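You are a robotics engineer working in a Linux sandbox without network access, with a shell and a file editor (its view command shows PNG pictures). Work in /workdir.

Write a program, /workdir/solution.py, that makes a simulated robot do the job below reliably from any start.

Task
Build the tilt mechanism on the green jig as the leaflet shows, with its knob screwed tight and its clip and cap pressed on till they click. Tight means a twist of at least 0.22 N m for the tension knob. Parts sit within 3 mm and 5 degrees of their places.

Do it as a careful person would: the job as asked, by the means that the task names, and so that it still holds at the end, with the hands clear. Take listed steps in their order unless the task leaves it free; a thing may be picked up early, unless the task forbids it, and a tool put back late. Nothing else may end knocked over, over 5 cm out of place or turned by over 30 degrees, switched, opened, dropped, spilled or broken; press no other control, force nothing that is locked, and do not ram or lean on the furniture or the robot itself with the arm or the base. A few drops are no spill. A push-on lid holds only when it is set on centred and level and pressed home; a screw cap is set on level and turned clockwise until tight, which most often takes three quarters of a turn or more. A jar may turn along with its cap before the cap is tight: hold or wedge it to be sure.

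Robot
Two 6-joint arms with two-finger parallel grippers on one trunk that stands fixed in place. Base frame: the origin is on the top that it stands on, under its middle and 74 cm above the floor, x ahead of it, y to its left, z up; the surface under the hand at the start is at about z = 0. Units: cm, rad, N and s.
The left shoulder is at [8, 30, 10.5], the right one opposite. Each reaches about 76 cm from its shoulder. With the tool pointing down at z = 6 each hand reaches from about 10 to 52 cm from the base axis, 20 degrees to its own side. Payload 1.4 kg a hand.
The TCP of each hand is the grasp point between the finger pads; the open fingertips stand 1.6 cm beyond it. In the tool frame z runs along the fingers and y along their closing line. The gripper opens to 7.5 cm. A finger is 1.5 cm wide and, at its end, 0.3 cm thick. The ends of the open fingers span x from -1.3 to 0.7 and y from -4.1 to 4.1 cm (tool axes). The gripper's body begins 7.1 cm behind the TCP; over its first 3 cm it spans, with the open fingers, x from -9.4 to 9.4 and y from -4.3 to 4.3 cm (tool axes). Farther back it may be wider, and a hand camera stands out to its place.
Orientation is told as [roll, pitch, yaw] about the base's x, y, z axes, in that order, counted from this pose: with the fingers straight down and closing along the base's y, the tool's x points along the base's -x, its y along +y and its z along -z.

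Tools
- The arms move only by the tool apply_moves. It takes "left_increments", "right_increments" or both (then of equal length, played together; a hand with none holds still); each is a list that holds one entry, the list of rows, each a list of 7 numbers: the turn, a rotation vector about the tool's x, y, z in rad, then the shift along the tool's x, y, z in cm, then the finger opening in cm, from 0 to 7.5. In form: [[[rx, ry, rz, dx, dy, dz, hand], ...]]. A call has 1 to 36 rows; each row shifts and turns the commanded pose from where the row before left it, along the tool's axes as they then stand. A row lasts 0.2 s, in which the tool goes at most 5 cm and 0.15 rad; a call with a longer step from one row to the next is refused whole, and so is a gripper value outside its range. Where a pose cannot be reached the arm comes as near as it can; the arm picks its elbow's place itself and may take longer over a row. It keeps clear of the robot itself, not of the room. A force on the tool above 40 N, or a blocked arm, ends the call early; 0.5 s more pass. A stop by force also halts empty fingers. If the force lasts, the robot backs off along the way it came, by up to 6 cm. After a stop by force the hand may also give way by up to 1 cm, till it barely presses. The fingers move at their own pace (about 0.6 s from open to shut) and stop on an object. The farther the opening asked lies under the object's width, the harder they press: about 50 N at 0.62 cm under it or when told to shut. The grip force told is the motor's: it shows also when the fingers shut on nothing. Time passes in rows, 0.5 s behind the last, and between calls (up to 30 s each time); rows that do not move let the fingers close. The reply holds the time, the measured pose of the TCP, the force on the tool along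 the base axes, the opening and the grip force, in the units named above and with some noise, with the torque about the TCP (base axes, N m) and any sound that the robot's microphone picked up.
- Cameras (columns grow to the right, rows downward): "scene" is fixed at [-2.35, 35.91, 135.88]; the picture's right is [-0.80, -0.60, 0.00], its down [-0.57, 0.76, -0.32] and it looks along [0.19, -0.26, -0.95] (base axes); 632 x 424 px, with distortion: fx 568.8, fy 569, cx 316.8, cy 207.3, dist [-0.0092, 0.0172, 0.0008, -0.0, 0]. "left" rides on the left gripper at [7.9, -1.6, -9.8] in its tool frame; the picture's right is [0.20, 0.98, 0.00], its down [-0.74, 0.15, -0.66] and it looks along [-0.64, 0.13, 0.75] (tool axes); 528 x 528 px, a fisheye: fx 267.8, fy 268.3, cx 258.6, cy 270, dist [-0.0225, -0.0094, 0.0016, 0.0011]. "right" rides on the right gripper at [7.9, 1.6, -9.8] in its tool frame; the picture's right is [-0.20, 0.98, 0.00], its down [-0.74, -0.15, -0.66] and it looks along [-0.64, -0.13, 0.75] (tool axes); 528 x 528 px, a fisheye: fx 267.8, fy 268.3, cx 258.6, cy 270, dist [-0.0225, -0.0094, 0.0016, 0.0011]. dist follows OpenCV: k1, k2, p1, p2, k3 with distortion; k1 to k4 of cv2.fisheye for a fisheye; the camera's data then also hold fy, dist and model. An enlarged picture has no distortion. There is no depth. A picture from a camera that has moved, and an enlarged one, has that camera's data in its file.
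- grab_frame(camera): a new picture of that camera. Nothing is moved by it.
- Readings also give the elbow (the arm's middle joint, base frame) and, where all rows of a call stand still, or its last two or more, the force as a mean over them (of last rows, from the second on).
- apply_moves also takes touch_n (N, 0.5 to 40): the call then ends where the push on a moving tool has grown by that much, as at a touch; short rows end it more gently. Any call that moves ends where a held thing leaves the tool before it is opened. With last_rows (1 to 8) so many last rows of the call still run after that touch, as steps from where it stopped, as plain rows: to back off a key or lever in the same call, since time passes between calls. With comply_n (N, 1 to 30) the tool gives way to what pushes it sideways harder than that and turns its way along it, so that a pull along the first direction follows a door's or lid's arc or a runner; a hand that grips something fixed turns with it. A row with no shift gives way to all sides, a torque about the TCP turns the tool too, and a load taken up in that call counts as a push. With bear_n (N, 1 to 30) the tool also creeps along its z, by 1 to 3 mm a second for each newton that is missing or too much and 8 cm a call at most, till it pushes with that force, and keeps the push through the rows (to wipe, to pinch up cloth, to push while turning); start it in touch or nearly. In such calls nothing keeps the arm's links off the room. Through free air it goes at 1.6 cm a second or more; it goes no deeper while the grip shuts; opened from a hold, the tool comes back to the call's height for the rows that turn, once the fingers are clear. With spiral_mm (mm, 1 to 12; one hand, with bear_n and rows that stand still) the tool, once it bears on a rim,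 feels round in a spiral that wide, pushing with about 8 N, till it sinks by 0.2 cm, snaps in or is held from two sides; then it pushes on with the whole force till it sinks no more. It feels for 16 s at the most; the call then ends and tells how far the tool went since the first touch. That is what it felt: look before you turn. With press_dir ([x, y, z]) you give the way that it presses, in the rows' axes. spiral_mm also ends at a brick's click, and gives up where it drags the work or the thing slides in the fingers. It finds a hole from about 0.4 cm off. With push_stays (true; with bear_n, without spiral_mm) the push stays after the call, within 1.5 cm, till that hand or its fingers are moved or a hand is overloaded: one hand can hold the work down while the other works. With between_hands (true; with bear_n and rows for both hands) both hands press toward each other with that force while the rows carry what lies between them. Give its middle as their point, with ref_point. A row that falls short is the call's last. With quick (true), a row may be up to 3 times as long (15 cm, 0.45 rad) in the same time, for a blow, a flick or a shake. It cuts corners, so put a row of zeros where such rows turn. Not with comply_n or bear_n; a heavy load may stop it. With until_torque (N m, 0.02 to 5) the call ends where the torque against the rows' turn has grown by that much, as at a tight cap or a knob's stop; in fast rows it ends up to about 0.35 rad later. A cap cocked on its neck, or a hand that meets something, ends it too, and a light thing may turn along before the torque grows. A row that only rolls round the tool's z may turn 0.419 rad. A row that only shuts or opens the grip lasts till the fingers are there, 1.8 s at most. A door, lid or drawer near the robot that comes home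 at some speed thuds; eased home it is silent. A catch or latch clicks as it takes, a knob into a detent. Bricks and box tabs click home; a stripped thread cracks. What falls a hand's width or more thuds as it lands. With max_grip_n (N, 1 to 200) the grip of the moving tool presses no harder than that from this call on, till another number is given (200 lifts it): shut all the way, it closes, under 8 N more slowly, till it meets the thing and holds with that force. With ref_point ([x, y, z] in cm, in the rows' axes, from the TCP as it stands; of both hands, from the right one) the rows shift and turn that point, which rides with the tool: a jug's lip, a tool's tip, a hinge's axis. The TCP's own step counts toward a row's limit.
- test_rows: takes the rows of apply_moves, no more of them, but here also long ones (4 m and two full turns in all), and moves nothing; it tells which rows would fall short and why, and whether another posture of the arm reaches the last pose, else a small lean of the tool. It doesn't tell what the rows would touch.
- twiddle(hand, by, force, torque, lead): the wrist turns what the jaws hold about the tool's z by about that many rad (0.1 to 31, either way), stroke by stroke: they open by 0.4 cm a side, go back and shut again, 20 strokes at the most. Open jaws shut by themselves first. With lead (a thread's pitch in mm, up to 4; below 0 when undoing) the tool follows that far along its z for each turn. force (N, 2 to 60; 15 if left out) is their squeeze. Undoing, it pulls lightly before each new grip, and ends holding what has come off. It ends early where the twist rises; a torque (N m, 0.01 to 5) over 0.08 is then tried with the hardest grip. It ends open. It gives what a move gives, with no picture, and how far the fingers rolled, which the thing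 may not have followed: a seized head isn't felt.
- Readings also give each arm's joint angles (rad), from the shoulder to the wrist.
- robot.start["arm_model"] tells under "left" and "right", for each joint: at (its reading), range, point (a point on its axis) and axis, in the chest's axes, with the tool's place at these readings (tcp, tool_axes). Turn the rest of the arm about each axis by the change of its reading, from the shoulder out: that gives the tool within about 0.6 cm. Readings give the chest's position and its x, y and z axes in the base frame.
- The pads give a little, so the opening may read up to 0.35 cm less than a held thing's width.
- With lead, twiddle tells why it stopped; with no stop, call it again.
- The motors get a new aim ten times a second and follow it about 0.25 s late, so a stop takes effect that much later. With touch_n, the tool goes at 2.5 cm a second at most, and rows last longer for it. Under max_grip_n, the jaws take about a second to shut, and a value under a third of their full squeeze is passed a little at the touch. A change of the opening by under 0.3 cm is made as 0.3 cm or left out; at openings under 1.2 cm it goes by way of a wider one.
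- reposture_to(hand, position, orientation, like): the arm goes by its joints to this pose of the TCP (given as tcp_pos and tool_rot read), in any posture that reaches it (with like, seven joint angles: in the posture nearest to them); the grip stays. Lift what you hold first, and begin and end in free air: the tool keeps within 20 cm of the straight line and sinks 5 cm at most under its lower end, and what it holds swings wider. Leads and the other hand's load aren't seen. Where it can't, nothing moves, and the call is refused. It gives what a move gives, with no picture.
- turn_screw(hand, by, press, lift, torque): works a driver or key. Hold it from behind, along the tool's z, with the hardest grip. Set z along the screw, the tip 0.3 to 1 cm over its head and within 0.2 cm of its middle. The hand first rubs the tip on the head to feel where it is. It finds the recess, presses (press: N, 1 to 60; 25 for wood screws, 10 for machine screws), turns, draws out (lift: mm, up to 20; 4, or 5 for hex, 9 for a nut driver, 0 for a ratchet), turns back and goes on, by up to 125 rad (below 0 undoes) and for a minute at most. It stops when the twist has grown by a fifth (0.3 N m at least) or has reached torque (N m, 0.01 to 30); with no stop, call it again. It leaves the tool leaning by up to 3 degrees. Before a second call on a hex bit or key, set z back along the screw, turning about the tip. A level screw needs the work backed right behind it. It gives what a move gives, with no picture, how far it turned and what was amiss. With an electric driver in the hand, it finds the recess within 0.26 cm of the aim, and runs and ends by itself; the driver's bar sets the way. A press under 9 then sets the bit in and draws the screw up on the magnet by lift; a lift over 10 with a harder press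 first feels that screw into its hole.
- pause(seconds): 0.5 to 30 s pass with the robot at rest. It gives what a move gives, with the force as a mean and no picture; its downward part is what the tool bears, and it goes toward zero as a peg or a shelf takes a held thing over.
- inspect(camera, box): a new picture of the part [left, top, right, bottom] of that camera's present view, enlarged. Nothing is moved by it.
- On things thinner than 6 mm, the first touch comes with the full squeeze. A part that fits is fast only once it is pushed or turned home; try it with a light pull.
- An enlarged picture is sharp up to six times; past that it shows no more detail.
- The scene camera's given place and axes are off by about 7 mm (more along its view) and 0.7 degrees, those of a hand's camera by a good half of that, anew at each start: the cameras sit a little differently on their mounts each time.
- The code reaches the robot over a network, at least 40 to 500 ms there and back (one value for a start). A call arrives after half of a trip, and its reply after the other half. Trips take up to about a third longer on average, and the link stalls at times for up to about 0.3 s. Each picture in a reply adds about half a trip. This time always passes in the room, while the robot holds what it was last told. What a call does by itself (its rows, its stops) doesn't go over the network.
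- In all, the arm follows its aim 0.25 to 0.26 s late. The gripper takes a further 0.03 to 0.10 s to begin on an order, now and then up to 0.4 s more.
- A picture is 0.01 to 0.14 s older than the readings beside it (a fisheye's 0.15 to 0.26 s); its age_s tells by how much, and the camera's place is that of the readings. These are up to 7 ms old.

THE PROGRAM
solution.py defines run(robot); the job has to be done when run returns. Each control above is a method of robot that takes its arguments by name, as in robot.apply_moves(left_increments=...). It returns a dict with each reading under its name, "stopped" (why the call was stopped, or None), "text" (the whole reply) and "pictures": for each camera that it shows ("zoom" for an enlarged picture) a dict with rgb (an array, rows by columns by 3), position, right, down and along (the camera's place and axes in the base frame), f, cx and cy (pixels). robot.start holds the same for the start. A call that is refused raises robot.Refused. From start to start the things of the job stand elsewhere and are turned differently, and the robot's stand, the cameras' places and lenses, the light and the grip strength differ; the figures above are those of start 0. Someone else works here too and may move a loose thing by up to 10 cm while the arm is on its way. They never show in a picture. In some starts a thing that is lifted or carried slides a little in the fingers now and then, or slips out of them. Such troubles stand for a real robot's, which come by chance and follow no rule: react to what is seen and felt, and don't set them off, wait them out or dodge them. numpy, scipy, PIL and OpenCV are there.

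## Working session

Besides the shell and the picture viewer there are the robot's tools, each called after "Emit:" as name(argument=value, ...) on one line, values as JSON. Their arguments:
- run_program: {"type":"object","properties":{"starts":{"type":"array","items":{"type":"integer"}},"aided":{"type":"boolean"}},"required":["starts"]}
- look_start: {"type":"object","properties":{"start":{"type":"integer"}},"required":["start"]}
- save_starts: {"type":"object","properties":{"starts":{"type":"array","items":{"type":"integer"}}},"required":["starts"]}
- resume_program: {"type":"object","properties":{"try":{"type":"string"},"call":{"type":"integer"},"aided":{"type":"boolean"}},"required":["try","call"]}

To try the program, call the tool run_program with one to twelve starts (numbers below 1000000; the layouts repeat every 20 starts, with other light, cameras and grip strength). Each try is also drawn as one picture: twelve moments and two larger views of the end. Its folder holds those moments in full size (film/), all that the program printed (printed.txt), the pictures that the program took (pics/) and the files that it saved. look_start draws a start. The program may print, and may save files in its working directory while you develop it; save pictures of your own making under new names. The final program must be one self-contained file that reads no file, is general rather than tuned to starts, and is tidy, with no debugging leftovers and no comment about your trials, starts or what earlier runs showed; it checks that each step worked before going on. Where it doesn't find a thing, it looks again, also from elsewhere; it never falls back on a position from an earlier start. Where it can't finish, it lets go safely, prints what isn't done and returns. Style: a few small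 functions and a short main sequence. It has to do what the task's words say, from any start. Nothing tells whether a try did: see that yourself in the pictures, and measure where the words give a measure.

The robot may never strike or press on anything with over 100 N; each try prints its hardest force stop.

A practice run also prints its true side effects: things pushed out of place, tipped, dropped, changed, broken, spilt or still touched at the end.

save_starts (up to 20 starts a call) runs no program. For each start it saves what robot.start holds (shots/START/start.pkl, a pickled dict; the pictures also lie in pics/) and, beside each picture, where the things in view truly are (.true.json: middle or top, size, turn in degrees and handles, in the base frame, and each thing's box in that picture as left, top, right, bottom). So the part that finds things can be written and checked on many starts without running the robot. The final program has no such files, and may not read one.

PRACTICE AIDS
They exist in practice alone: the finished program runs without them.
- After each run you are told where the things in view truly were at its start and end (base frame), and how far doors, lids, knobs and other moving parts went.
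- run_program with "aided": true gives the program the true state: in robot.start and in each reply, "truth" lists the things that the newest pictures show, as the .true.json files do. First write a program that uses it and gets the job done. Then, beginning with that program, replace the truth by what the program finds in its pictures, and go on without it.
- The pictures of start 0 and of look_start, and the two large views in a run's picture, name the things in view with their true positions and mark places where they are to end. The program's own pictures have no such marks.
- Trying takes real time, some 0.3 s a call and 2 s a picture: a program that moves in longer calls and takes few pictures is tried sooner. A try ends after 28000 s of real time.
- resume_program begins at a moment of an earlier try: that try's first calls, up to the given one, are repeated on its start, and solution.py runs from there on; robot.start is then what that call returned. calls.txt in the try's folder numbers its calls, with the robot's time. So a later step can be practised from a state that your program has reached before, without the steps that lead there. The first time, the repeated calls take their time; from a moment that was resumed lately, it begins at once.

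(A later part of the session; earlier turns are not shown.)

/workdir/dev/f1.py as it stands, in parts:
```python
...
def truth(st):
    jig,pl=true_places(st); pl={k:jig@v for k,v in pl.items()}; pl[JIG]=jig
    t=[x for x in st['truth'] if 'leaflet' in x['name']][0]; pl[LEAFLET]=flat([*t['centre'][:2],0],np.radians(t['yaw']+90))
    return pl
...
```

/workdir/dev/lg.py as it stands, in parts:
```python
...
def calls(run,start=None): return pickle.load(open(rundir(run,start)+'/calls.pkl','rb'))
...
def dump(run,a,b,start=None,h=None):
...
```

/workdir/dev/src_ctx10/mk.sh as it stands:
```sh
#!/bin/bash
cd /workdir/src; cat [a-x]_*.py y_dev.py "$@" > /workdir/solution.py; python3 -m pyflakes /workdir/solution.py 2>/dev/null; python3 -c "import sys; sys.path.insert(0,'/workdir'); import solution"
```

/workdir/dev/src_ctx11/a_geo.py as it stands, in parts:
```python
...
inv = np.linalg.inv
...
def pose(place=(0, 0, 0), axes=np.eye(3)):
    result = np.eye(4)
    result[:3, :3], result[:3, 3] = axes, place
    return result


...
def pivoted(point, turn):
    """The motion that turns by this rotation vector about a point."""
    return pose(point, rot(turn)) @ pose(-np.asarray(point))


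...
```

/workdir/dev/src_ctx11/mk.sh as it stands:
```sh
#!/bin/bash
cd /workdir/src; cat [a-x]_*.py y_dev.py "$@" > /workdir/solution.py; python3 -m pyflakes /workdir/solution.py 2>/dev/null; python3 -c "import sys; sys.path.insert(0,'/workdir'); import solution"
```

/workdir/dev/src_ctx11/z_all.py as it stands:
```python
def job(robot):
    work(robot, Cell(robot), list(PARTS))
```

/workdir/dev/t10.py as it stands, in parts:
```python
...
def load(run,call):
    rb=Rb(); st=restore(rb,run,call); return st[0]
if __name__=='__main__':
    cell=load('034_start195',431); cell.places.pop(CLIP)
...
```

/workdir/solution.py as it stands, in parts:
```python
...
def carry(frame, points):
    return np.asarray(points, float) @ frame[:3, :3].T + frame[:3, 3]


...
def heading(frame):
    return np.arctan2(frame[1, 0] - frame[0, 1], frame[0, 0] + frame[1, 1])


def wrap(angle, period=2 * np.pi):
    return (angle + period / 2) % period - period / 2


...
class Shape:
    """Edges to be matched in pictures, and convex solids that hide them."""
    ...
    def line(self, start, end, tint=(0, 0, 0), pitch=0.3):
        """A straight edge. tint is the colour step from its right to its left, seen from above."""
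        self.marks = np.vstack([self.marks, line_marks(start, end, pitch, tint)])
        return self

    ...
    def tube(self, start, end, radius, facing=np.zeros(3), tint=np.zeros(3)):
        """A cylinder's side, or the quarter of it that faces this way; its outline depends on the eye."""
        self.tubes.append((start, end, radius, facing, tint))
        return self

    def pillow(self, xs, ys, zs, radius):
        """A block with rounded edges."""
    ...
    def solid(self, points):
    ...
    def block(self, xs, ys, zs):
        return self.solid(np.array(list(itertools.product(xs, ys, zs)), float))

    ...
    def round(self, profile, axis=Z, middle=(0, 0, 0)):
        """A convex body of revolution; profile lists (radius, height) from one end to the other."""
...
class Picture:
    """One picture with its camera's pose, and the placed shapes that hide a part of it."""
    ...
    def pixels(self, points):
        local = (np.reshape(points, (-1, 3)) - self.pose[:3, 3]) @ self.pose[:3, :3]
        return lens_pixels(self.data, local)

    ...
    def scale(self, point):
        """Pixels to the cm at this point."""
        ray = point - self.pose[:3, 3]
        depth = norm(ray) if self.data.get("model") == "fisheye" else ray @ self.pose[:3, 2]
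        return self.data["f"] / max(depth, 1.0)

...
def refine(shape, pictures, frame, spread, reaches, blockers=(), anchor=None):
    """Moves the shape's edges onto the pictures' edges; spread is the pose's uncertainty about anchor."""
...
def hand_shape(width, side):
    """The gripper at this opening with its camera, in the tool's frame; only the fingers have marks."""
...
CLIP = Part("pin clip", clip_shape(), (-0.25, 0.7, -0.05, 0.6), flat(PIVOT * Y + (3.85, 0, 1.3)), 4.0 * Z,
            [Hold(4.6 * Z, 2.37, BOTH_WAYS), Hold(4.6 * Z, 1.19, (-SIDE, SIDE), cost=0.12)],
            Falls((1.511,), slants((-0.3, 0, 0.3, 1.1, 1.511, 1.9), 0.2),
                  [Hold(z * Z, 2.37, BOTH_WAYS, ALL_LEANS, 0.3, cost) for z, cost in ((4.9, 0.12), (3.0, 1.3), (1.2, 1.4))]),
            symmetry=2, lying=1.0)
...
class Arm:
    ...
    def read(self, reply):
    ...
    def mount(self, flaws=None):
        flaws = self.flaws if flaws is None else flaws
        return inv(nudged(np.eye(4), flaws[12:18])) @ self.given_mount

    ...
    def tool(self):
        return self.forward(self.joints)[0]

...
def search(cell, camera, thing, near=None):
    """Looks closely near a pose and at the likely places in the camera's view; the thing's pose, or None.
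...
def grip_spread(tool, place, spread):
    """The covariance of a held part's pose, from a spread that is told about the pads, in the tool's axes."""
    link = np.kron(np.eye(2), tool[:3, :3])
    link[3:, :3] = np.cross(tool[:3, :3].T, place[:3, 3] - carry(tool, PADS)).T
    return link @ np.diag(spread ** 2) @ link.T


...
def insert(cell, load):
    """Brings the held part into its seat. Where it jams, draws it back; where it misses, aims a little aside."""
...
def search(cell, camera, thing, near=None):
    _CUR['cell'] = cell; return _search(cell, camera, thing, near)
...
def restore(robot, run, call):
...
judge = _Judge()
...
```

View /workdir/pics/a.png

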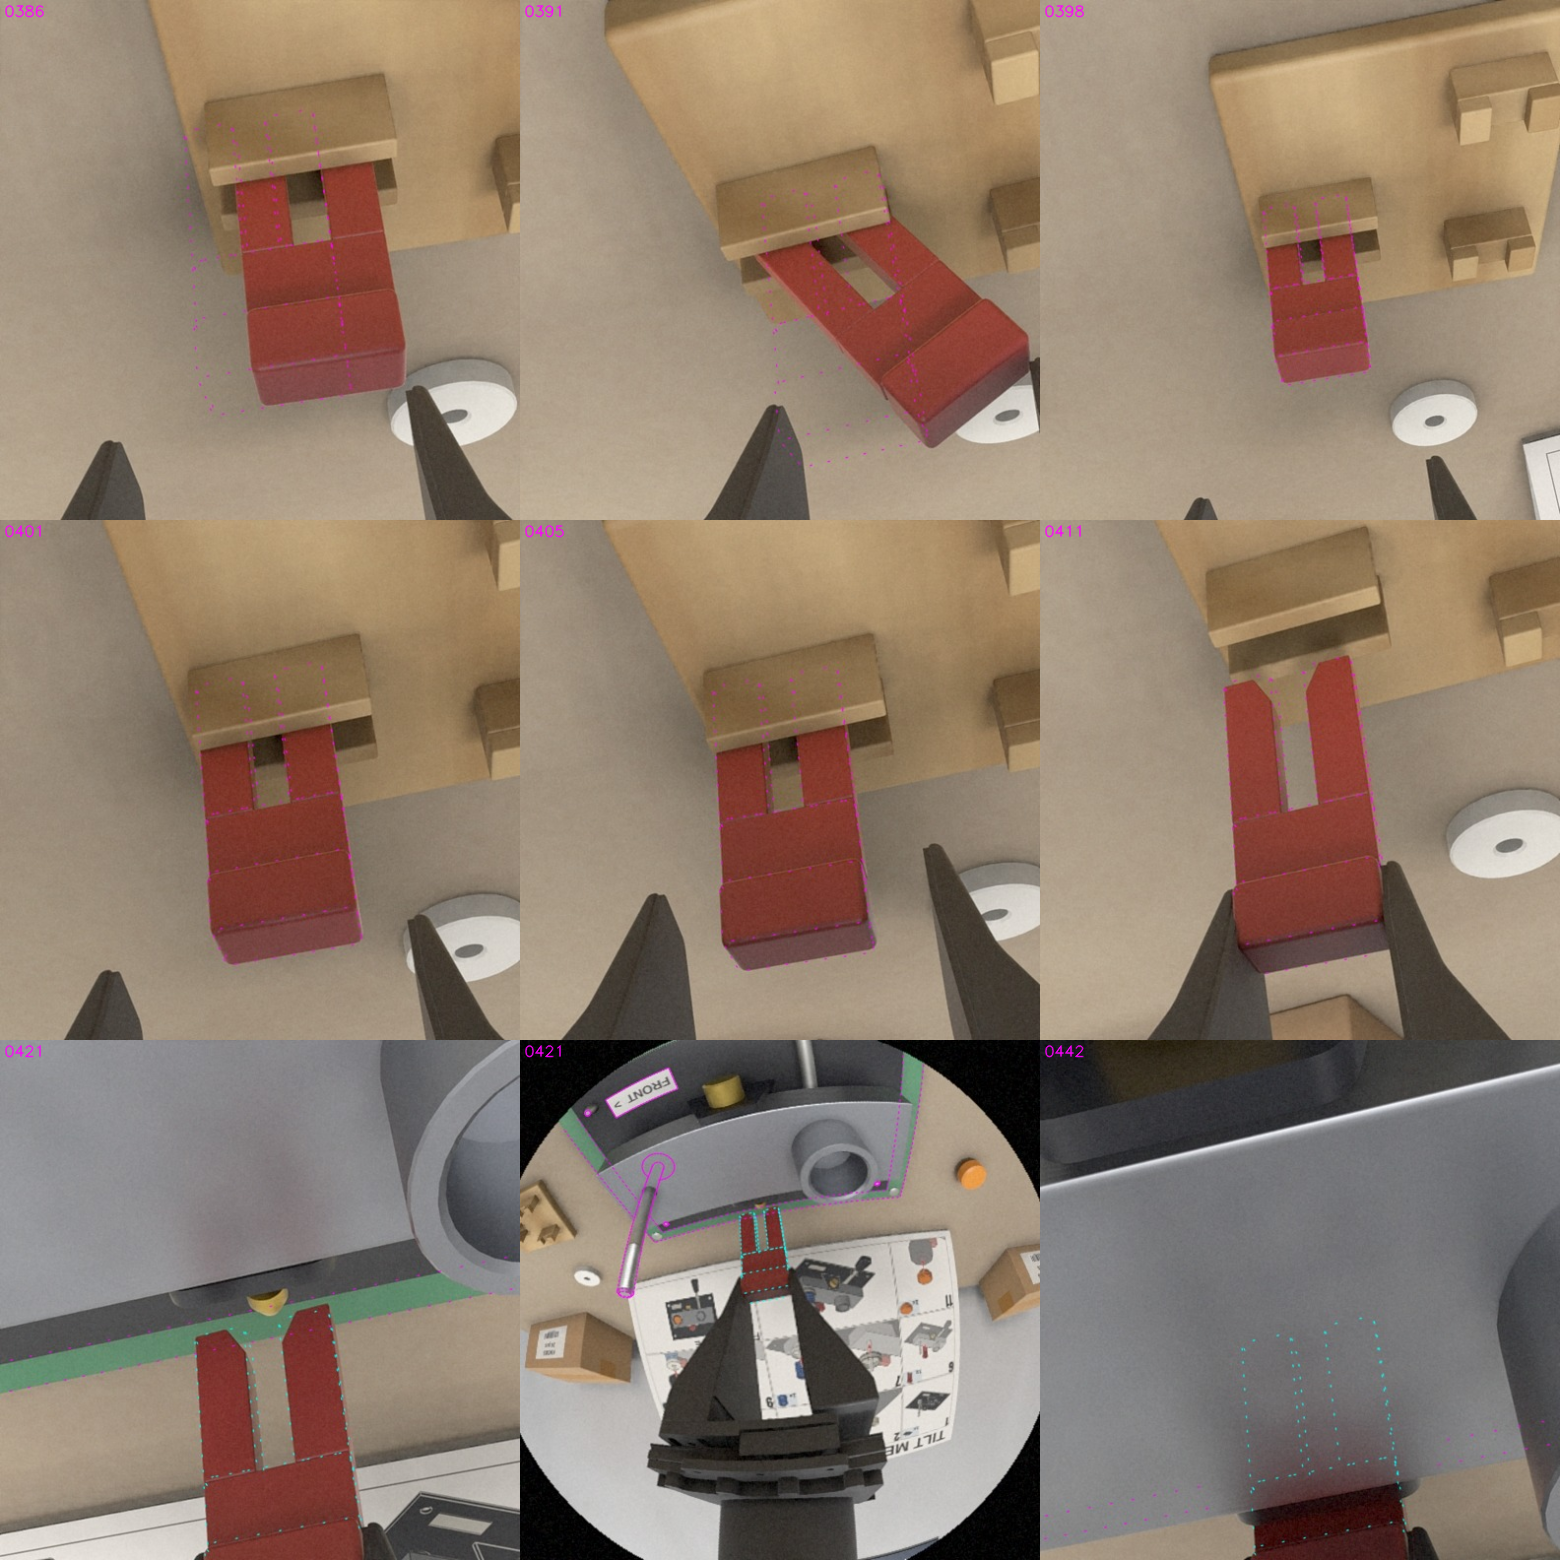

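```bash
cd /workdir; sed -n 80,200p src/e_find.py; cat > dev/cl.py <<'E'
"""collect clip pictures with truth"""
import sys,glob,pickle,re,os; sys.path.insert(0,'/workdir')
import solution; from solution import *
solution.note=lambda *a: None
class Rb: pass
out=[]
for d in sorted(glob.glob('/workdir/runs/03[0-24]_start*')):
    notes=open(d+'/notes.txt').read()
    m=re.search(r'(\d+) CHECKPOINT pin clip\n',notes); h=re.search(r'(\d+) CHECKPOINT pin clip held',notes)
    if not m or not h: continue
    a,b=int(m[1]),int(h[1]); run=os.path.basename(d)
    del solution._LOG[:]
    cell,=restore(Rb(),run,b); start,L=pickle.load(open(d+'/calls.pkl','rb'))
    arm=cell.load.arm; jig=judge.jig; truth=None; items=[]
    for i in range(a,len(L)):
        n,k,r=L[i]
        if r.get('stopped')=='practice': break
        for t in r.get('truth') or []:
            if t['name']=='pin clip': truth=t
        if arm.name+'_tcp_pos' in r: arm.read(r)
        if n=='inspect' and k['camera']==arm.name:
            pics=[r['pictures']['zoom']]
            if L[i-1][0]=='grab_frame': pics.append(L[i-1][2]['pictures'][arm.name])
            items.append(dict(call=i+1,held=i+1>=b,pics=pics,tool=arm.tool,cam=arm.tool@arm.mount(),width=arm.width,true=np.array(truth['centre'])-jig,yaw=truth['yaw'],tilt=truth['tilt']))
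            if sum(x['held'] for x in items)>=3: break
    out.append(dict(run=run,side=arm.side,items=items,held=cell.load.held,taken=cell.load.taken,origin=cell.load.origin,width=cell.load.hold.width,places={k.name:v for k,v in cell.places.items()}))
    print(run,arm.name,cell.load.hold.width,[(x['call'],x['held'],x['yaw'],len(x['pics'])) for x in items])
pickle.dump(out,open('/workdir/dev/clips.pkl','wb'))
E
cd src; ./mk.sh z_all.py; cd /tmp; python3 /workdir/dev/cl.py
```

```text
    return [zoom] if zoom.shows(zoom.pixels(carry(guess, thing.patch.skin))).mean() > 0.9 else [camera.look(), zoom]


def examine(camera, thing, guess, known):
    """Fits a thing near a rough guess, which may have it the wrong way round."""
    pictures = close_ups(camera, thing, guess, 2.5)
    starts = (guess, guess @ pivoted(thing.middle, np.pi * Z)) if thing.symmetry == 1 else (guess,)
    turns = {1: (-0.08, 0.08), 2: np.arange(1, 12) * np.pi / 12, 8: (-0.26, 0.26), ROUND: ()}[thing.symmetry]
    spread = thing.spread(guess, 1.5 if thing is JIG else camera.height_error)
    fit = max((locate(thing.shape, pictures, start, spread, 2.5, yawed(start, turns), known) for start in starts), key=merit)
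    note("examine", thing.name, getattr(camera, "name"), fit.share, fit.count, fit.pose[:3, 3], np.degrees(heading(fit.pose)), judge(thing, fit.pose))
    show(pictures[-1], (thing.shape, fit.pose))
    return fit


def attitudes(part):
    """For each way that a fallen part may lean, its poses at all yaws, with its middle at the origin."""
    hinge, yaws = part.falls.hinge, np.arange(0, 2 * np.pi, np.pi / (12 if part.size < 4 else 24))
    return [[pose(axes=rot(yaw * Z) @ rot(pitch * np.cross(hinge, Z)) @ rot(angle * hinge)) @ pose(-part.middle) for yaw in yaws]
            for angle, pitch in part.falls.slants]


def settled(part, fit, pictures, known, obstacles, height_error):
    """Has a loosely fitted part rest on the table, unless the pictures show that it leans on something."""
    middle = carry(fit.pose, part.middle)
    ray, rest, resting = unit(middle - pictures[0].pose[:3, 3]), part.laid(fit.pose), Fit(fit.pose)
    rest = shifted(rest, (carry(rest, part.middle) - middle)[2] * (ray / min(ray[2], -0.3) - Z))
    if obstacles.distance(carry(rest, part.shape.skin) + 0.3 * Z).min() > -0.2:
        resting = refine(part.shape, pictures, rest, part.spread(rest, height_error), (0.4, 0.3, 0.2, 0.1, 0.06, 0.05), known)
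    steps = np.outer(np.linspace(-1.5, 1.5, 61), ray)
    room = obstacles.distance(carry(fit.pose, part.shape.skin) + steps[:, None]).min(axis=1)
    best = np.argmin(np.abs(room) + 0.25 * norm(steps, axis=1))
    leaning = shifted(fit.pose, steps[best])
    propped = (carry(leaning, part.shape.skin)[:, 2].min() > 0.6
               or clearance([leaning], [(part.shape, np.eye(4))], obstacles)[0] < 0.6)
    if propped and abs(room[best]) < 0.6 and merit(resting) < 0.75 * merit(fit):
        return Fit(leaning, fit.share, fit.count)
    return Fit(resting.pose, max(resting.share, 0.9 * fit.share), resting.count) if merit(resting) > 0.5 * merit(fit) else resting


def examine_fallen(camera, part, guess, known, obstacles, seen_before):
    """Fits a part that may lie anyhow in the direction of the guess, on the table or on other things."""
    reach = 1.2 + part.size / 8
    pictures = close_ups(camera, part, guess, reach + 0.5)
    sight_line = np.linspace(pictures[0].pose[:3, 3], carry(guess, part.middle), 400)
    ray = unit(sight_line[-1] - sight_line[0])
    point = sight_line[np.argmax(np.r_[obstacles.distance(sight_line[1:]) < 0, True])]
    reaches, grain = np.geomspace(np.clip(part.size / 6, 0.4, 1.0), 0.05, 7), np.clip(30 / part.size, 4, 14)

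    def fits_from(poses, keep):
        starts = slide(part.shape, pictures[0], poses, reach, grain, known, keep)
        return [refine(part.shape, pictures, start, part.falls.spread(start), reaches, known) for start in starts]

    others = [fit for poses in attitudes(part) for fit in fits_from(
        [shifted(attitude, point - back * ray) for back in (0, 2.5) for attitude in poses], 1 + (part.symmetry > 2))]
    same = fits_from([shifted(guess, back * ray) for back in (0, -1, 1)], 3)
    same, other = (max((settled(part, fit, pictures, known, obstacles, camera.height_error) for fit in sorted(fits, key=merit)[-6:]),
                       key=merit, default=Fit(guess)) for fits in (same, others))
    fit = other if merit(other) > (1.12 if seen_before else 1) * merit(same) else same
    if part.falls.reversible and fit.pose[2, 2] < 0:
        fit.pose = fit.pose @ part.flip
    note("fallen", part.name, camera.name, fit.share, fit.count, part.disorder(fit.pose), judge(part, fit.pose, np.eye(4)), "est tilt", np.degrees(np.arccos(np.clip(fit.pose[2, 2], -1, 1))))
    show(pictures[-1], (part.shape, fit.pose))
    return fit


def cartons(picture, base, known):
    """Large patches of cardboard, as upright shapes in the base frame."""
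    colours, seen = chart(picture, base, 0.0, known)
    colours -= table_colour(colours, seen)
    brown = (seen & (colours[..., 1] + colours[..., 2] > 0.1)).astype(np.uint8)
    count, labels, sizes, _ = cv2.connectedComponentsWithStats(cv2.morphologyEx(brown, cv2.MORPH_OPEN, np.ones((3, 3))))
    boxes = Shape()
    for label in range(1, count):
        points = CHART[labels == label]
        if sizes[label, cv2.CC_STAT_AREA] > 50 * CELLS ** 2 and points[:, 0].max() > CHART[-3, 0, 0]:
            outline = points[ConvexHull(points[:, :2]).vertices]
            boxes.solid(np.vstack([outline, outline + 10 * Z]))
    return boxes


030_start160 right 2.37 [(422, False, -101.0, 1), (424, False, -101.0, 2), (430, False, -101.0, 1), (432, False, -101.0, 2), (436, False, -101.0, 1), (441, False, -101.0, 1), (446, True, -101.0, 1), (451, True, -88.0, 2), (456, True, -88.0, 2)]
030_start161 left 2.37 [(386, False, -113.0, 1), (388, False, -113.0, 2), (392, False, -113.0, 1), (396, False, -113.0, 1), (401, True, -113.0, 1), (406, True, -92.0, 2), (427, True, -91.0, 2)]
030_start162 left 2.37 [(433, False, -102.0, 1), (435, False, -102.0, 2), (438, False, -102.0, 1), (442, False, -102.0, 1), (447, True, -101.0, 1), (452, True, -90.0, 2), (458, True, -90.0, 2)]
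030_start172 left 1.19 [(405, False, -73.0, 1), (407, False, -73.0, 2), (411, False, -73.0, 1), (417, False, -73.0, 1), (422, True, -67.0, 1), (427, True, -90.0, 2), (432, True, -90.0, 2)]
030_start173 right 2.37 [(488, False, -63.0, 1), (490, False, -63.0, 2), (493, False, -63.0, 1), (496, False, -63.0, 1), (501, True, -64.0, 1), (506, True, -89.0, 2), (525, True, -90.0, 2)]
030_start174 right 2.37 [(352, False, -89.0, 1), (354, False, -89.0, 2), (357, False, -89.0, 1), (361, False, -89.0, 1), (366, True, -89.0, 1), (371, True, -90.0, 2), (393, True, -90.0, 2)]
030_start175 right 2.37 [(428, False, -82.0, 1), (430, False, -82.0, 2), (433, False, -82.0, 1), (436, False, -82.0, 1), (441, True, -82.0, 1), (446, True, -88.0, 2), (451, True, -88.0, 2)]
030_start177 right 2.37 [(362, False, -96.0, 1), (364, False, -96.0, 2), (367, False, -96.0, 1), (370, False, -96.0, 1), (375, True, -96.0, 1), (380, True, -88.0, 2), (385, True, -89.0, 2)]
031_start163 left 2.37 [(467, False, -111.0, 1), (469, False, -111.0, 2), (472, False, -111.0, 1), (482, False, -111.0, 1), (487, True, -106.0, 1), (492, True, -87.0, 2), (497, True, -87.0, 2)]
031_start164 right 2.37 [(376, False, -103.0, 1), (378, False, -103.0, 2), (381, False, -103.0, 1), (386, False, -103.0, 1), (391, True, -103.0, 1), (396, True, -86.0, 2), (401, True, -86.0, 2)]
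031_start165 left 2.37 [(557, False, -91.0, 1), (559, False, -91.0, 2), (562, False, -91.0, 1), (567, False, -91.0, 1), (572, True, -91.0, 1), (577, True, -93.0, 2), (582, True, -93.0, 2)]
031_start166 right 2.37 [(447, False, -76.0, 1), (449, False, -76.0, 2), (452, False, -76.0, 1), (456, False, -76.0, 1), (461, True, -77.0, 1), (466, True, -88.0, 2), (486, True, -89.0, 2)]
031_start167 right 2.37 [(372, False, -77.0, 1), (374, False, -77.0, 2), (378, False, -77.0, 1), (382, False, -77.0, 1), (389, True, -77.0, 1), (394, True, -89.0, 2), (399, True, -89.0, 2)]
031_start168 left 2.37 [(387, False, -84.0, 1), (389, False, -84.0, 2), (392, False, -84.0, 1), (396, False, -84.0, 1), (401, True, -84.0, 1), (406, True, -92.0, 2), (411, True, -92.0, 2)]
031_start169 left 2.37 [(379, False, -118.0, 1), (381, False, -118.0, 2), (387, False, -118.0, 1), (389, False, -118.0, 2), (393, False, -118.0, 1), (398, False, -118.0, 1), (405, True, -117.0, 1), (410, True, -90.0, 2), (414, True, -90.0, 2)]
031_start170 right 2.37 [(713, False, -112.0, 1), (715, False, -112.0, 2), (720, False, -112.0, 1), (725, False, -112.0, 1), (730, True, -113.0, 1), (735, True, -88.0, 2), (742, True, -89.0, 2)]
031_start171 left 1.19 [(376, False, -67.0, 1), (378, False, -67.0, 2), (381, False, -67.0, 1), (386, False, -67.0, 1), (391, True, -67.0, 1), (396, True, -90.0, 2), (400, True, -90.0, 2)]
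031_start176 left 2.37 [(482, False, -106.0, 1), (484, False, -106.0, 2), (487, False, -106.0, 1), (491, False, -106.0, 1), (496, True, -106.0, 1), (501, True, -91.0, 2), (505, True, -92.0, 2)]
031_start178 right 2.37 [(442, False, -112.0, 1), (444, False, -112.0, 2), (450, False, -112.0, 1), (452, False, -112.0, 2), (455, False, -112.0, 1), (459, False, -112.0, 1), (465, True, -113.0, 1), (470, True, -89.0, 2), (475, True, -89.0, 2)]
031_start179 right 2.37 [(380, False, -88.0, 1), (382, False, -88.0, 2), (385, False, -88.0, 1), (395, False, -88.0, 1), (401, True, -88.0, 1), (406, True, -88.0, 2), (412, True, -88.0, 2)]
032_start187 right 2.37 [(354, False, -77.0, 1), (356, False, -77.0, 2), (359, False, -77.0, 1), (364, False, -77.0, 1), (370, True, -77.0, 1), (375, True, -89.0, 2), (380, True, -89.0, 2)]
032_start190 right 2.37 [(383, False, -112.0, 1), (385, False, -112.0, 2), (391, False, -112.0, 1), (393, False, -112.0, 2), (396, False, -112.0, 1), (400, False, -112.0, 1), (405, True, -112.0, 1), (410, True, -87.0, 2), (414, True, -87.0, 2)]
032_start193 right 2.37 [(446, False, -63.0, 1), (448, False, -63.0, 2), (452, False, -63.0, 1), (458, False, -63.0, 1), (463, True, -63.0, 1), (468, True, -88.0, 2), (473, True, -89.0, 2)]
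034_start191 left 1.19 [(376, False, -67.0, 1), (378, False, -67.0, 2), (381, False, -67.0, 1), (386, False, -67.0, 1), (391, True, -67.0, 1)]
034_start192 left 1.19 [(574, False, -73.0, 1), (576, False, -73.0, 2), (579, False, -73.0, 1), (584, False, -73.0, 1), (589, True, -73.0, 1), (594, True, -90.0, 2), (599, True, -90.0, 2)]
034_start194 right 2.37 [(440, False, -89.0, 1), (442, False, -89.0, 2), (445, False, -89.0, 1), (450, False, -89.0, 1), (457, True, -89.0, 1), (462, True, -88.0, 2), (493, True, -90.0, 2)]
034_start195 right 2.37 [(440, False, -82.0, 1), (442, False, -82.0, 2), (445, False, -82.0, 1), (450, False, -82.0, 1), (455, True, -83.0, 1)]
034_start196 left 2.37 [(375, False, -106.0, 1), (377, False, -106.0, 2), (381, False, -106.0, 1), (386, False, -106.0, 1), (392, True, -106.0, 1), (397, True, -94.0, 2), (401, True, -94.0, 2)]
034_start197 right 2.37 [(481, False, -96.0, 1), (483, False, -96.0, 2), (486, False, -96.0, 1), (491, False, -96.0, 1), (496, True, -96.0, 1), (501, True, -88.0, 2), (520, True, -89.0, 2)]
034_start198 right 2.37 [(555, False, -113.0, 1), (557, False, -113.0, 2), (560, False, -113.0, 1), (564, False, -113.0, 1), (569, True, -114.0, 1), (574, True, -87.0, 2), (587, True, -87.0, 2)]
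034_start199 right 2.37 [(566, False, -87.0, 1), (568, False, -87.0, 2), (571, False, -87.0, 1), (575, False, -87.0, 1), (580, True, -88.0, 1), (585, True, -89.0, 2), (589, True, -89.0, 2)]
034_start200 right 2.37 [(423, False, -101.0, 1), (425, False, -101.0, 2), (428, False, -101.0, 1), (432, False, -101.0, 1), (437, True, -102.0, 1), (442, True, -89.0, 2), (447, True, -89.0, 2)]
034_start205 left 2.37 [(453, False, -91.0, 1), (455, False, -91.0, 2), (458, False, -91.0, 1), (462, False, -91.0, 1), (468, True, -91.0, 1), (473, True, -91.0, 2), (478, True, -91.0, 2)]
```

```bash
cd /workdir; cat > dev/cl2.py <<'E'
import sys,pickle; sys.path.insert(0,'/workdir')
import solution; from solution import *
D=pickle.load(open('/workdir/dev/clips.pkl','rb'))
ims=[]
for name in ('030_start160','031_start165','030_start172','031_start164'):
    d=next(x for x in D if x['run']==name)
    it=next(x for x in d['items'] if x['held'])
    data=dict(it['pics'][0],rgb=cv2.imdecode(it['pics'][0]['rgb'],1))
    pic=Picture(data,it['cam'],[(hand_shape(round(it['width'],1),d['side']),it['tool'])])
    P=it['tool']@d['held']
    uv=pic.pixels(carry(P,CLIP.shape.skin)); lo=np.maximum(uv.min(0)-15,0).astype(int); hi=(uv.max(0)+15).astype(int)
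    im=(255*(data['rgb']/255.)**.55).astype(np.uint8)[lo[1]:hi[1],lo[0]:hi[0]]
    s=1000/im.shape[0]; ims.append(cv2.resize(im,None,fx=s,fy=s,interpolation=cv2.INTER_CUBIC)[:998]); print(data['rgb'].shape,pic.scale(P[:3,3]))
cv2.imwrite('/workdir/pics/a.png',np.hstack(ims)[:,:,::-1])
E
python3 dev/cl2.py
```

```text
(528, 528, 3) 53.88465936494615
(528, 528, 3) 54.682118127012316
(528, 528, 3) 54.95902828260606
(528, 528, 3) 54.7025507319068
```

View /workdir/pics/a.png

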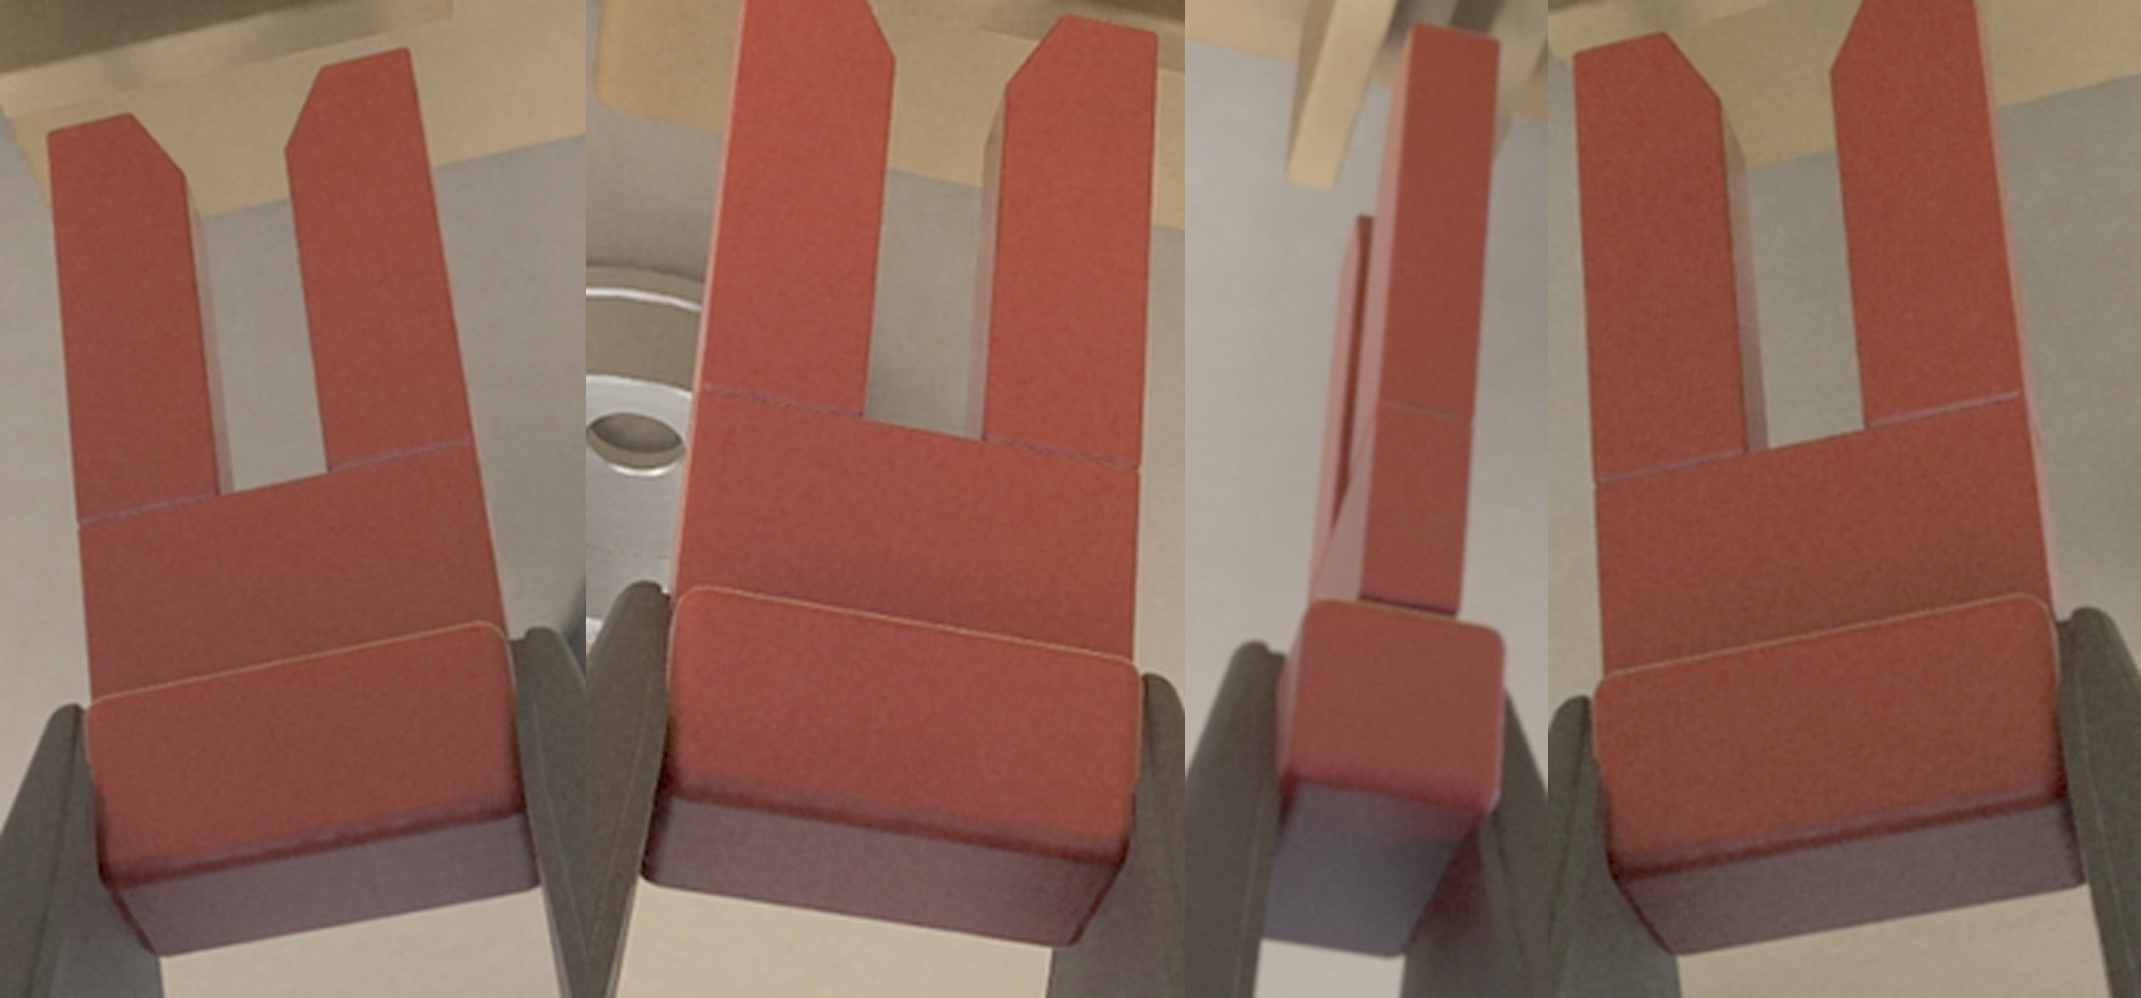

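```bash
cd /workdir; cat > dev/cl3.py <<'E'
import sys,pickle; sys.path.insert(0,'/workdir')
import solution; from solution import *
D=pickle.load(open('/workdir/dev/clips.pkl','rb'))
def pics_of(d,it):
    return [Picture(dict(p,rgb=cv2.imdecode(p['rgb'],1)),it['cam'],[(hand_shape(round(it['width'],1),d['side']),it['tool'])]) for p in it['pics']]
def v2(p=(0.33,1.2,0.31,0.62,0.5,3.054,4.42,5.6,0.6,1.2,0.14),pitch=0.1):
    t,w,g,c,ch,zb,zh,zt,hx,hy,r=p
    clip=Shape().pillow((-hx,hx),(-hy,hy),(zh,zt),r).block((-t,t),(-w,w),(zb,zh+0.1))
    for way in (-1,1):
        leg=[(w*way,0),(c*way,0),(g*way,ch),(g*way,zb),(w*way,zb)]
        clip.solid(np.array([(x,y,z) for x in (-t,t) for y,z in leg]))
        clip.line((way*t,-w,zb),(way*t,w,zb),pitch=pitch)
        for x in (-t,t):
            clip.line((x,*leg[0]),(x,*leg[1]),pitch=pitch).line((x,*leg[1]),(x,*leg[2]),pitch=0.2)
            for y,lo,hi,s in ((w-.02,0,zh,way),(g+.02,ch,zb,-way)):
                clip.tube(np.array([x-.02*np.sign(x),way*y,lo]),np.array([x-.02*np.sign(x),way*y,hi]),0.02,np.array([np.sign(x),s,0.]))
        clip.line((-t,way*w,0),(t,way*w,0),pitch=pitch).line((-t,way*w,zb),(t,way*w,zb),pitch=pitch)
    return clip
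CASES=[]
for d in D:
    for it in [x for x in d['items'] if x['held']][:2]:
        CASES.append((d,it,pics_of(d,it)))
def run(shape,spread,verbose=False):
    res=[]
    for d,it,pics in CASES:
        P=it['tool']@d['held']; T=it['tool']@d['taken']
        f=refine(shape,pics,P,grip_spread(it['tool'],T,spread),(0.15,0.1,0.06,0.05),(),T)
        e=np.degrees(wrap(heading(f.pose)-np.radians(it['yaw']+90),np.pi))
        c=carry(f.pose,2.8*Z)-it['true']
        res.append((d['side'],d['width'],len(pics),e,f.share,*c))
        if verbose: print(d['run'],np.round(res[-1],2))
    return np.array(res)
def report(name,r):
    for n in (1,2):
        s=''
        for side,w in ((1,2.37),(-1,2.37),(1,1.19)):
            m=r[(r[:,0]==side)&(r[:,1]==w)&(r[:,2]==n)]
            s+=f' | {m[:,3].mean():5.2f}±{m[:,3].std():.2f} max {np.abs(m[:,3]).max():.1f} sh {m[:,4].mean():.2f}'
        print(name,n,s)
if __name__=='__main__':
    for name,shape in (('old',CLIP.shape),('v2',v2())):
        for sz in (0.02,0.06):
            report(f'{name} {sz}',run(shape,np.array([0.01,0.03,sz,0.15,0.03,0.1])))
E
python3 dev/cl3.py
```

```text
old 0.02 1  |  1.40±1.95 max 3.7 sh 0.74 | -1.73±1.09 max 4.0 sh 0.76 | -0.04±0.32 max 0.5 sh 0.69
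old 0.02 2  |  1.26±1.76 max 3.5 sh 0.72 | -1.61±0.90 max 3.8 sh 0.74 | -0.16±0.10 max 0.3 sh 0.61
old 0.06 1  |  1.37±1.90 max 3.8 sh 0.74 | -1.77±1.08 max 4.2 sh 0.77 | -0.10±0.33 max 0.5 sh 0.69
old 0.06 2  |  1.25±1.61 max 3.6 sh 0.73 | -1.79±0.97 max 4.1 sh 0.75 | -0.24±0.22 max 0.6 sh 0.61
v2 0.02 1  |  1.49±1.93 max 3.7 sh 0.80 | -1.78±1.13 max 4.2 sh 0.83 |  0.17±0.44 max 0.9 sh 0.67
v2 0.02 2  |  1.24±1.75 max 3.4 sh 0.81 | -1.52±0.94 max 3.9 sh 0.82 |  0.51±0.50 max 1.0 sh 0.67
v2 0.06 1  |  1.65±1.92 max 3.9 sh 0.82 | -1.86±1.19 max 4.5 sh 0.83 |  0.28±0.61 max 1.3 sh 0.64
v2 0.06 2  |  1.17±1.65 max 3.4 sh 0.81 | -1.53±1.04 max 4.1 sh 0.83 |  0.70±0.74 max 1.2 sh 0.66
```

```bash
cd /workdir; cat > dev/cl4.py <<'E'
import sys; sys.path.insert(0,'/workdir/dev')
from cl3 import *
shape=v2(); ims=[]
for d,it,pics in CASES:
    if len(pics)==2 or d['width']<2: continue
    P=it['tool']@d['held']; row=[]
    e0=wrap(heading(P)-np.radians(it['yaw']+90),np.pi)
    for off in (-4,0,4):
        T=pivoted(carry(P,4.6*Z),(np.radians(off)-e0)*Z)@P
        f=refine(shape,pics,T,grip_spread(it['tool'],T,np.array([0.05,0.05,0.2,0.15,0.1,0.1])),(0.15,0.1,0.06,0.05,0.05,0.05),(),T)
        row+=[np.degrees(wrap(heading(f.pose)-np.radians(it['yaw']+90),np.pi)),f.share]
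    print(d['run'],d['side'],np.round(row,2),np.degrees(np.sqrt(f.covariance[2,2])).round(2),'tilt',it['tilt'],np.degrees(f.pose[:2,2]).round(1),'held yaw vs pads',np.degrees(np.arcsin((inv(it['tool'])@f.pose)[1,0])).round(1))
E
python3 dev/cl4.py
```

```text
030_start160 -1 [-2.23  0.87 -2.01  0.87 -1.75  0.86] 0.85 tilt 1 [-0.1  1.4] held yaw vs pads 0.4
030_start161 1 [0.22 0.84 0.9  0.86 2.05 0.87] 1.15 tilt 1 [0.7 1.8] held yaw vs pads -0.6
030_start162 1 [0.34 0.79 1.59 0.77 1.83 0.77] 0.8 tilt 0 [-0.1  0.7] held yaw vs pads 0.3
030_start173 -1 [-3.41  0.83 -0.97  0.86  0.07  0.89] 1.03 tilt 0 [-0.3  0.9] held yaw vs pads 1.6
030_start174 -1 [-3.01  0.72 -0.12  0.85  0.1   0.81] 0.83 tilt 0 [0.4 0.1] held yaw vs pads -0.3
030_start175 -1 [-3.2   0.84 -2.91  0.83 -0.88  0.89] 0.94 tilt 1 [-0.3  0.7] held yaw vs pads 0.3
030_start177 -1 [-2.45  0.85 -2.16  0.84 -1.65  0.9 ] 0.91 tilt 1 [0.4 1.1] held yaw vs pads -1.0
031_start163 1 [1.13 0.96 1.6  0.95 1.93 0.93] 0.85 tilt 2 [-1.4 -1.4] held yaw vs pads 2.6
031_start164 -1 [-5.11  0.85 -4.84  0.87 -0.91  0.73] 1.01 tilt 1 [ 0.5 -0.2] held yaw vs pads 2.3
031_start165 1 [0.58 0.8  3.77 0.88 3.82 0.87] 0.76 tilt 1 [-1.4  1.2] held yaw vs pads 2.3
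031_start166 -1 [-3.13  0.9  -2.69  0.88 -0.88  0.8 ] 1.03 tilt 1 [-0.6 -0.4] held yaw vs pads 0.4
031_start167 -1 [-4.53  0.77 -0.73  0.77 -0.47  0.79] 0.93 tilt 1 [ 0.  -0.4] held yaw vs pads 1.8
031_start168 1 [1.46 0.83 3.45 0.88 3.66 0.89] 0.85 tilt 0 [-0.7 -0.1] held yaw vs pads 2.2
031_start169 1 [2.74 0.89 3.72 0.84 3.94 0.79] 0.74 tilt 1 [ 0.5 -0.1] held yaw vs pads -3.5
031_start170 -1 [-2.51  0.83 -2.25  0.88 -1.96  0.89] 0.9 tilt 1 [0.8 0.5] held yaw vs pads -1.4
031_start176 1 [2.85 0.93 3.76 0.93 4.04 0.92] 0.85 tilt 1 [-1.3  1.9] held yaw vs pads 3.2
031_start178 -1 [-4.    0.68 -1.18  0.65  1.95  0.69] 1.07 tilt 1 [-0.1 -1.1] held yaw vs pads -3.5
031_start179 -1 [-2.45  0.78 -0.38  0.89  0.34  0.82] 0.91 tilt 2 [ 0.  -1.2] held yaw vs pads 2.5
032_start187 -1 [-4.18  0.88 -0.35  0.79 -0.15  0.79] 0.86 tilt 0 [-0.2  0.2] held yaw vs pads 2.4
032_start190 -1 [-2.88  0.82 -2.66  0.88 -2.43  0.88] 0.86 tilt 1 [-1.8 -0.3] held yaw vs pads 1.3
032_start193 -1 [-3.25  0.84 -2.21  0.75 -0.15  0.7 ] 1.14 tilt 1 [-1.3  0.8] held yaw vs pads 1.8
034_start194 -1 [-3.33  0.87 -2.96  0.87  0.59  0.72] 1.2 tilt 0 [ 1.4 -0.4] held yaw vs pads 1.9
034_start195 -1 [-4.38  0.83 -4.21  0.81  3.3   0.67] 1.03 tilt 0 [1.4 0.2] held yaw vs pads 5.5
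034_start196 1 [1.13 0.79 4.51 0.92 4.73 0.92] 0.82 tilt 1 [-1.2  0.7] held yaw vs pads 2.9
034_start197 -1 [-2.37  0.82 -2.09  0.85 -1.29  0.93] 0.82 tilt 0 [-0.5  0.7] held yaw vs pads -0.4
034_start198 -1 [-4.44  0.85 -3.58  0.87 -0.12  0.73] 0.87 tilt 0 [0.3 0.2] held yaw vs pads 2.3
034_start199 -1 [-1.09  0.89 -0.84  0.83 -0.66  0.85] 0.8 tilt 1 [ 0.2 -1. ] held yaw vs pads -0.7
034_start200 -1 [-2.89  0.87 -0.65  0.81 -0.27  0.83] 0.95 tilt 1 [-0.3 -1. ] held yaw vs pads 2.2
034_start205 1 [0.44 0.87 0.65 0.88 3.95 0.9 ] 0.92 tilt 1 [-2.1  1.5] held yaw vs pads 2.9
```

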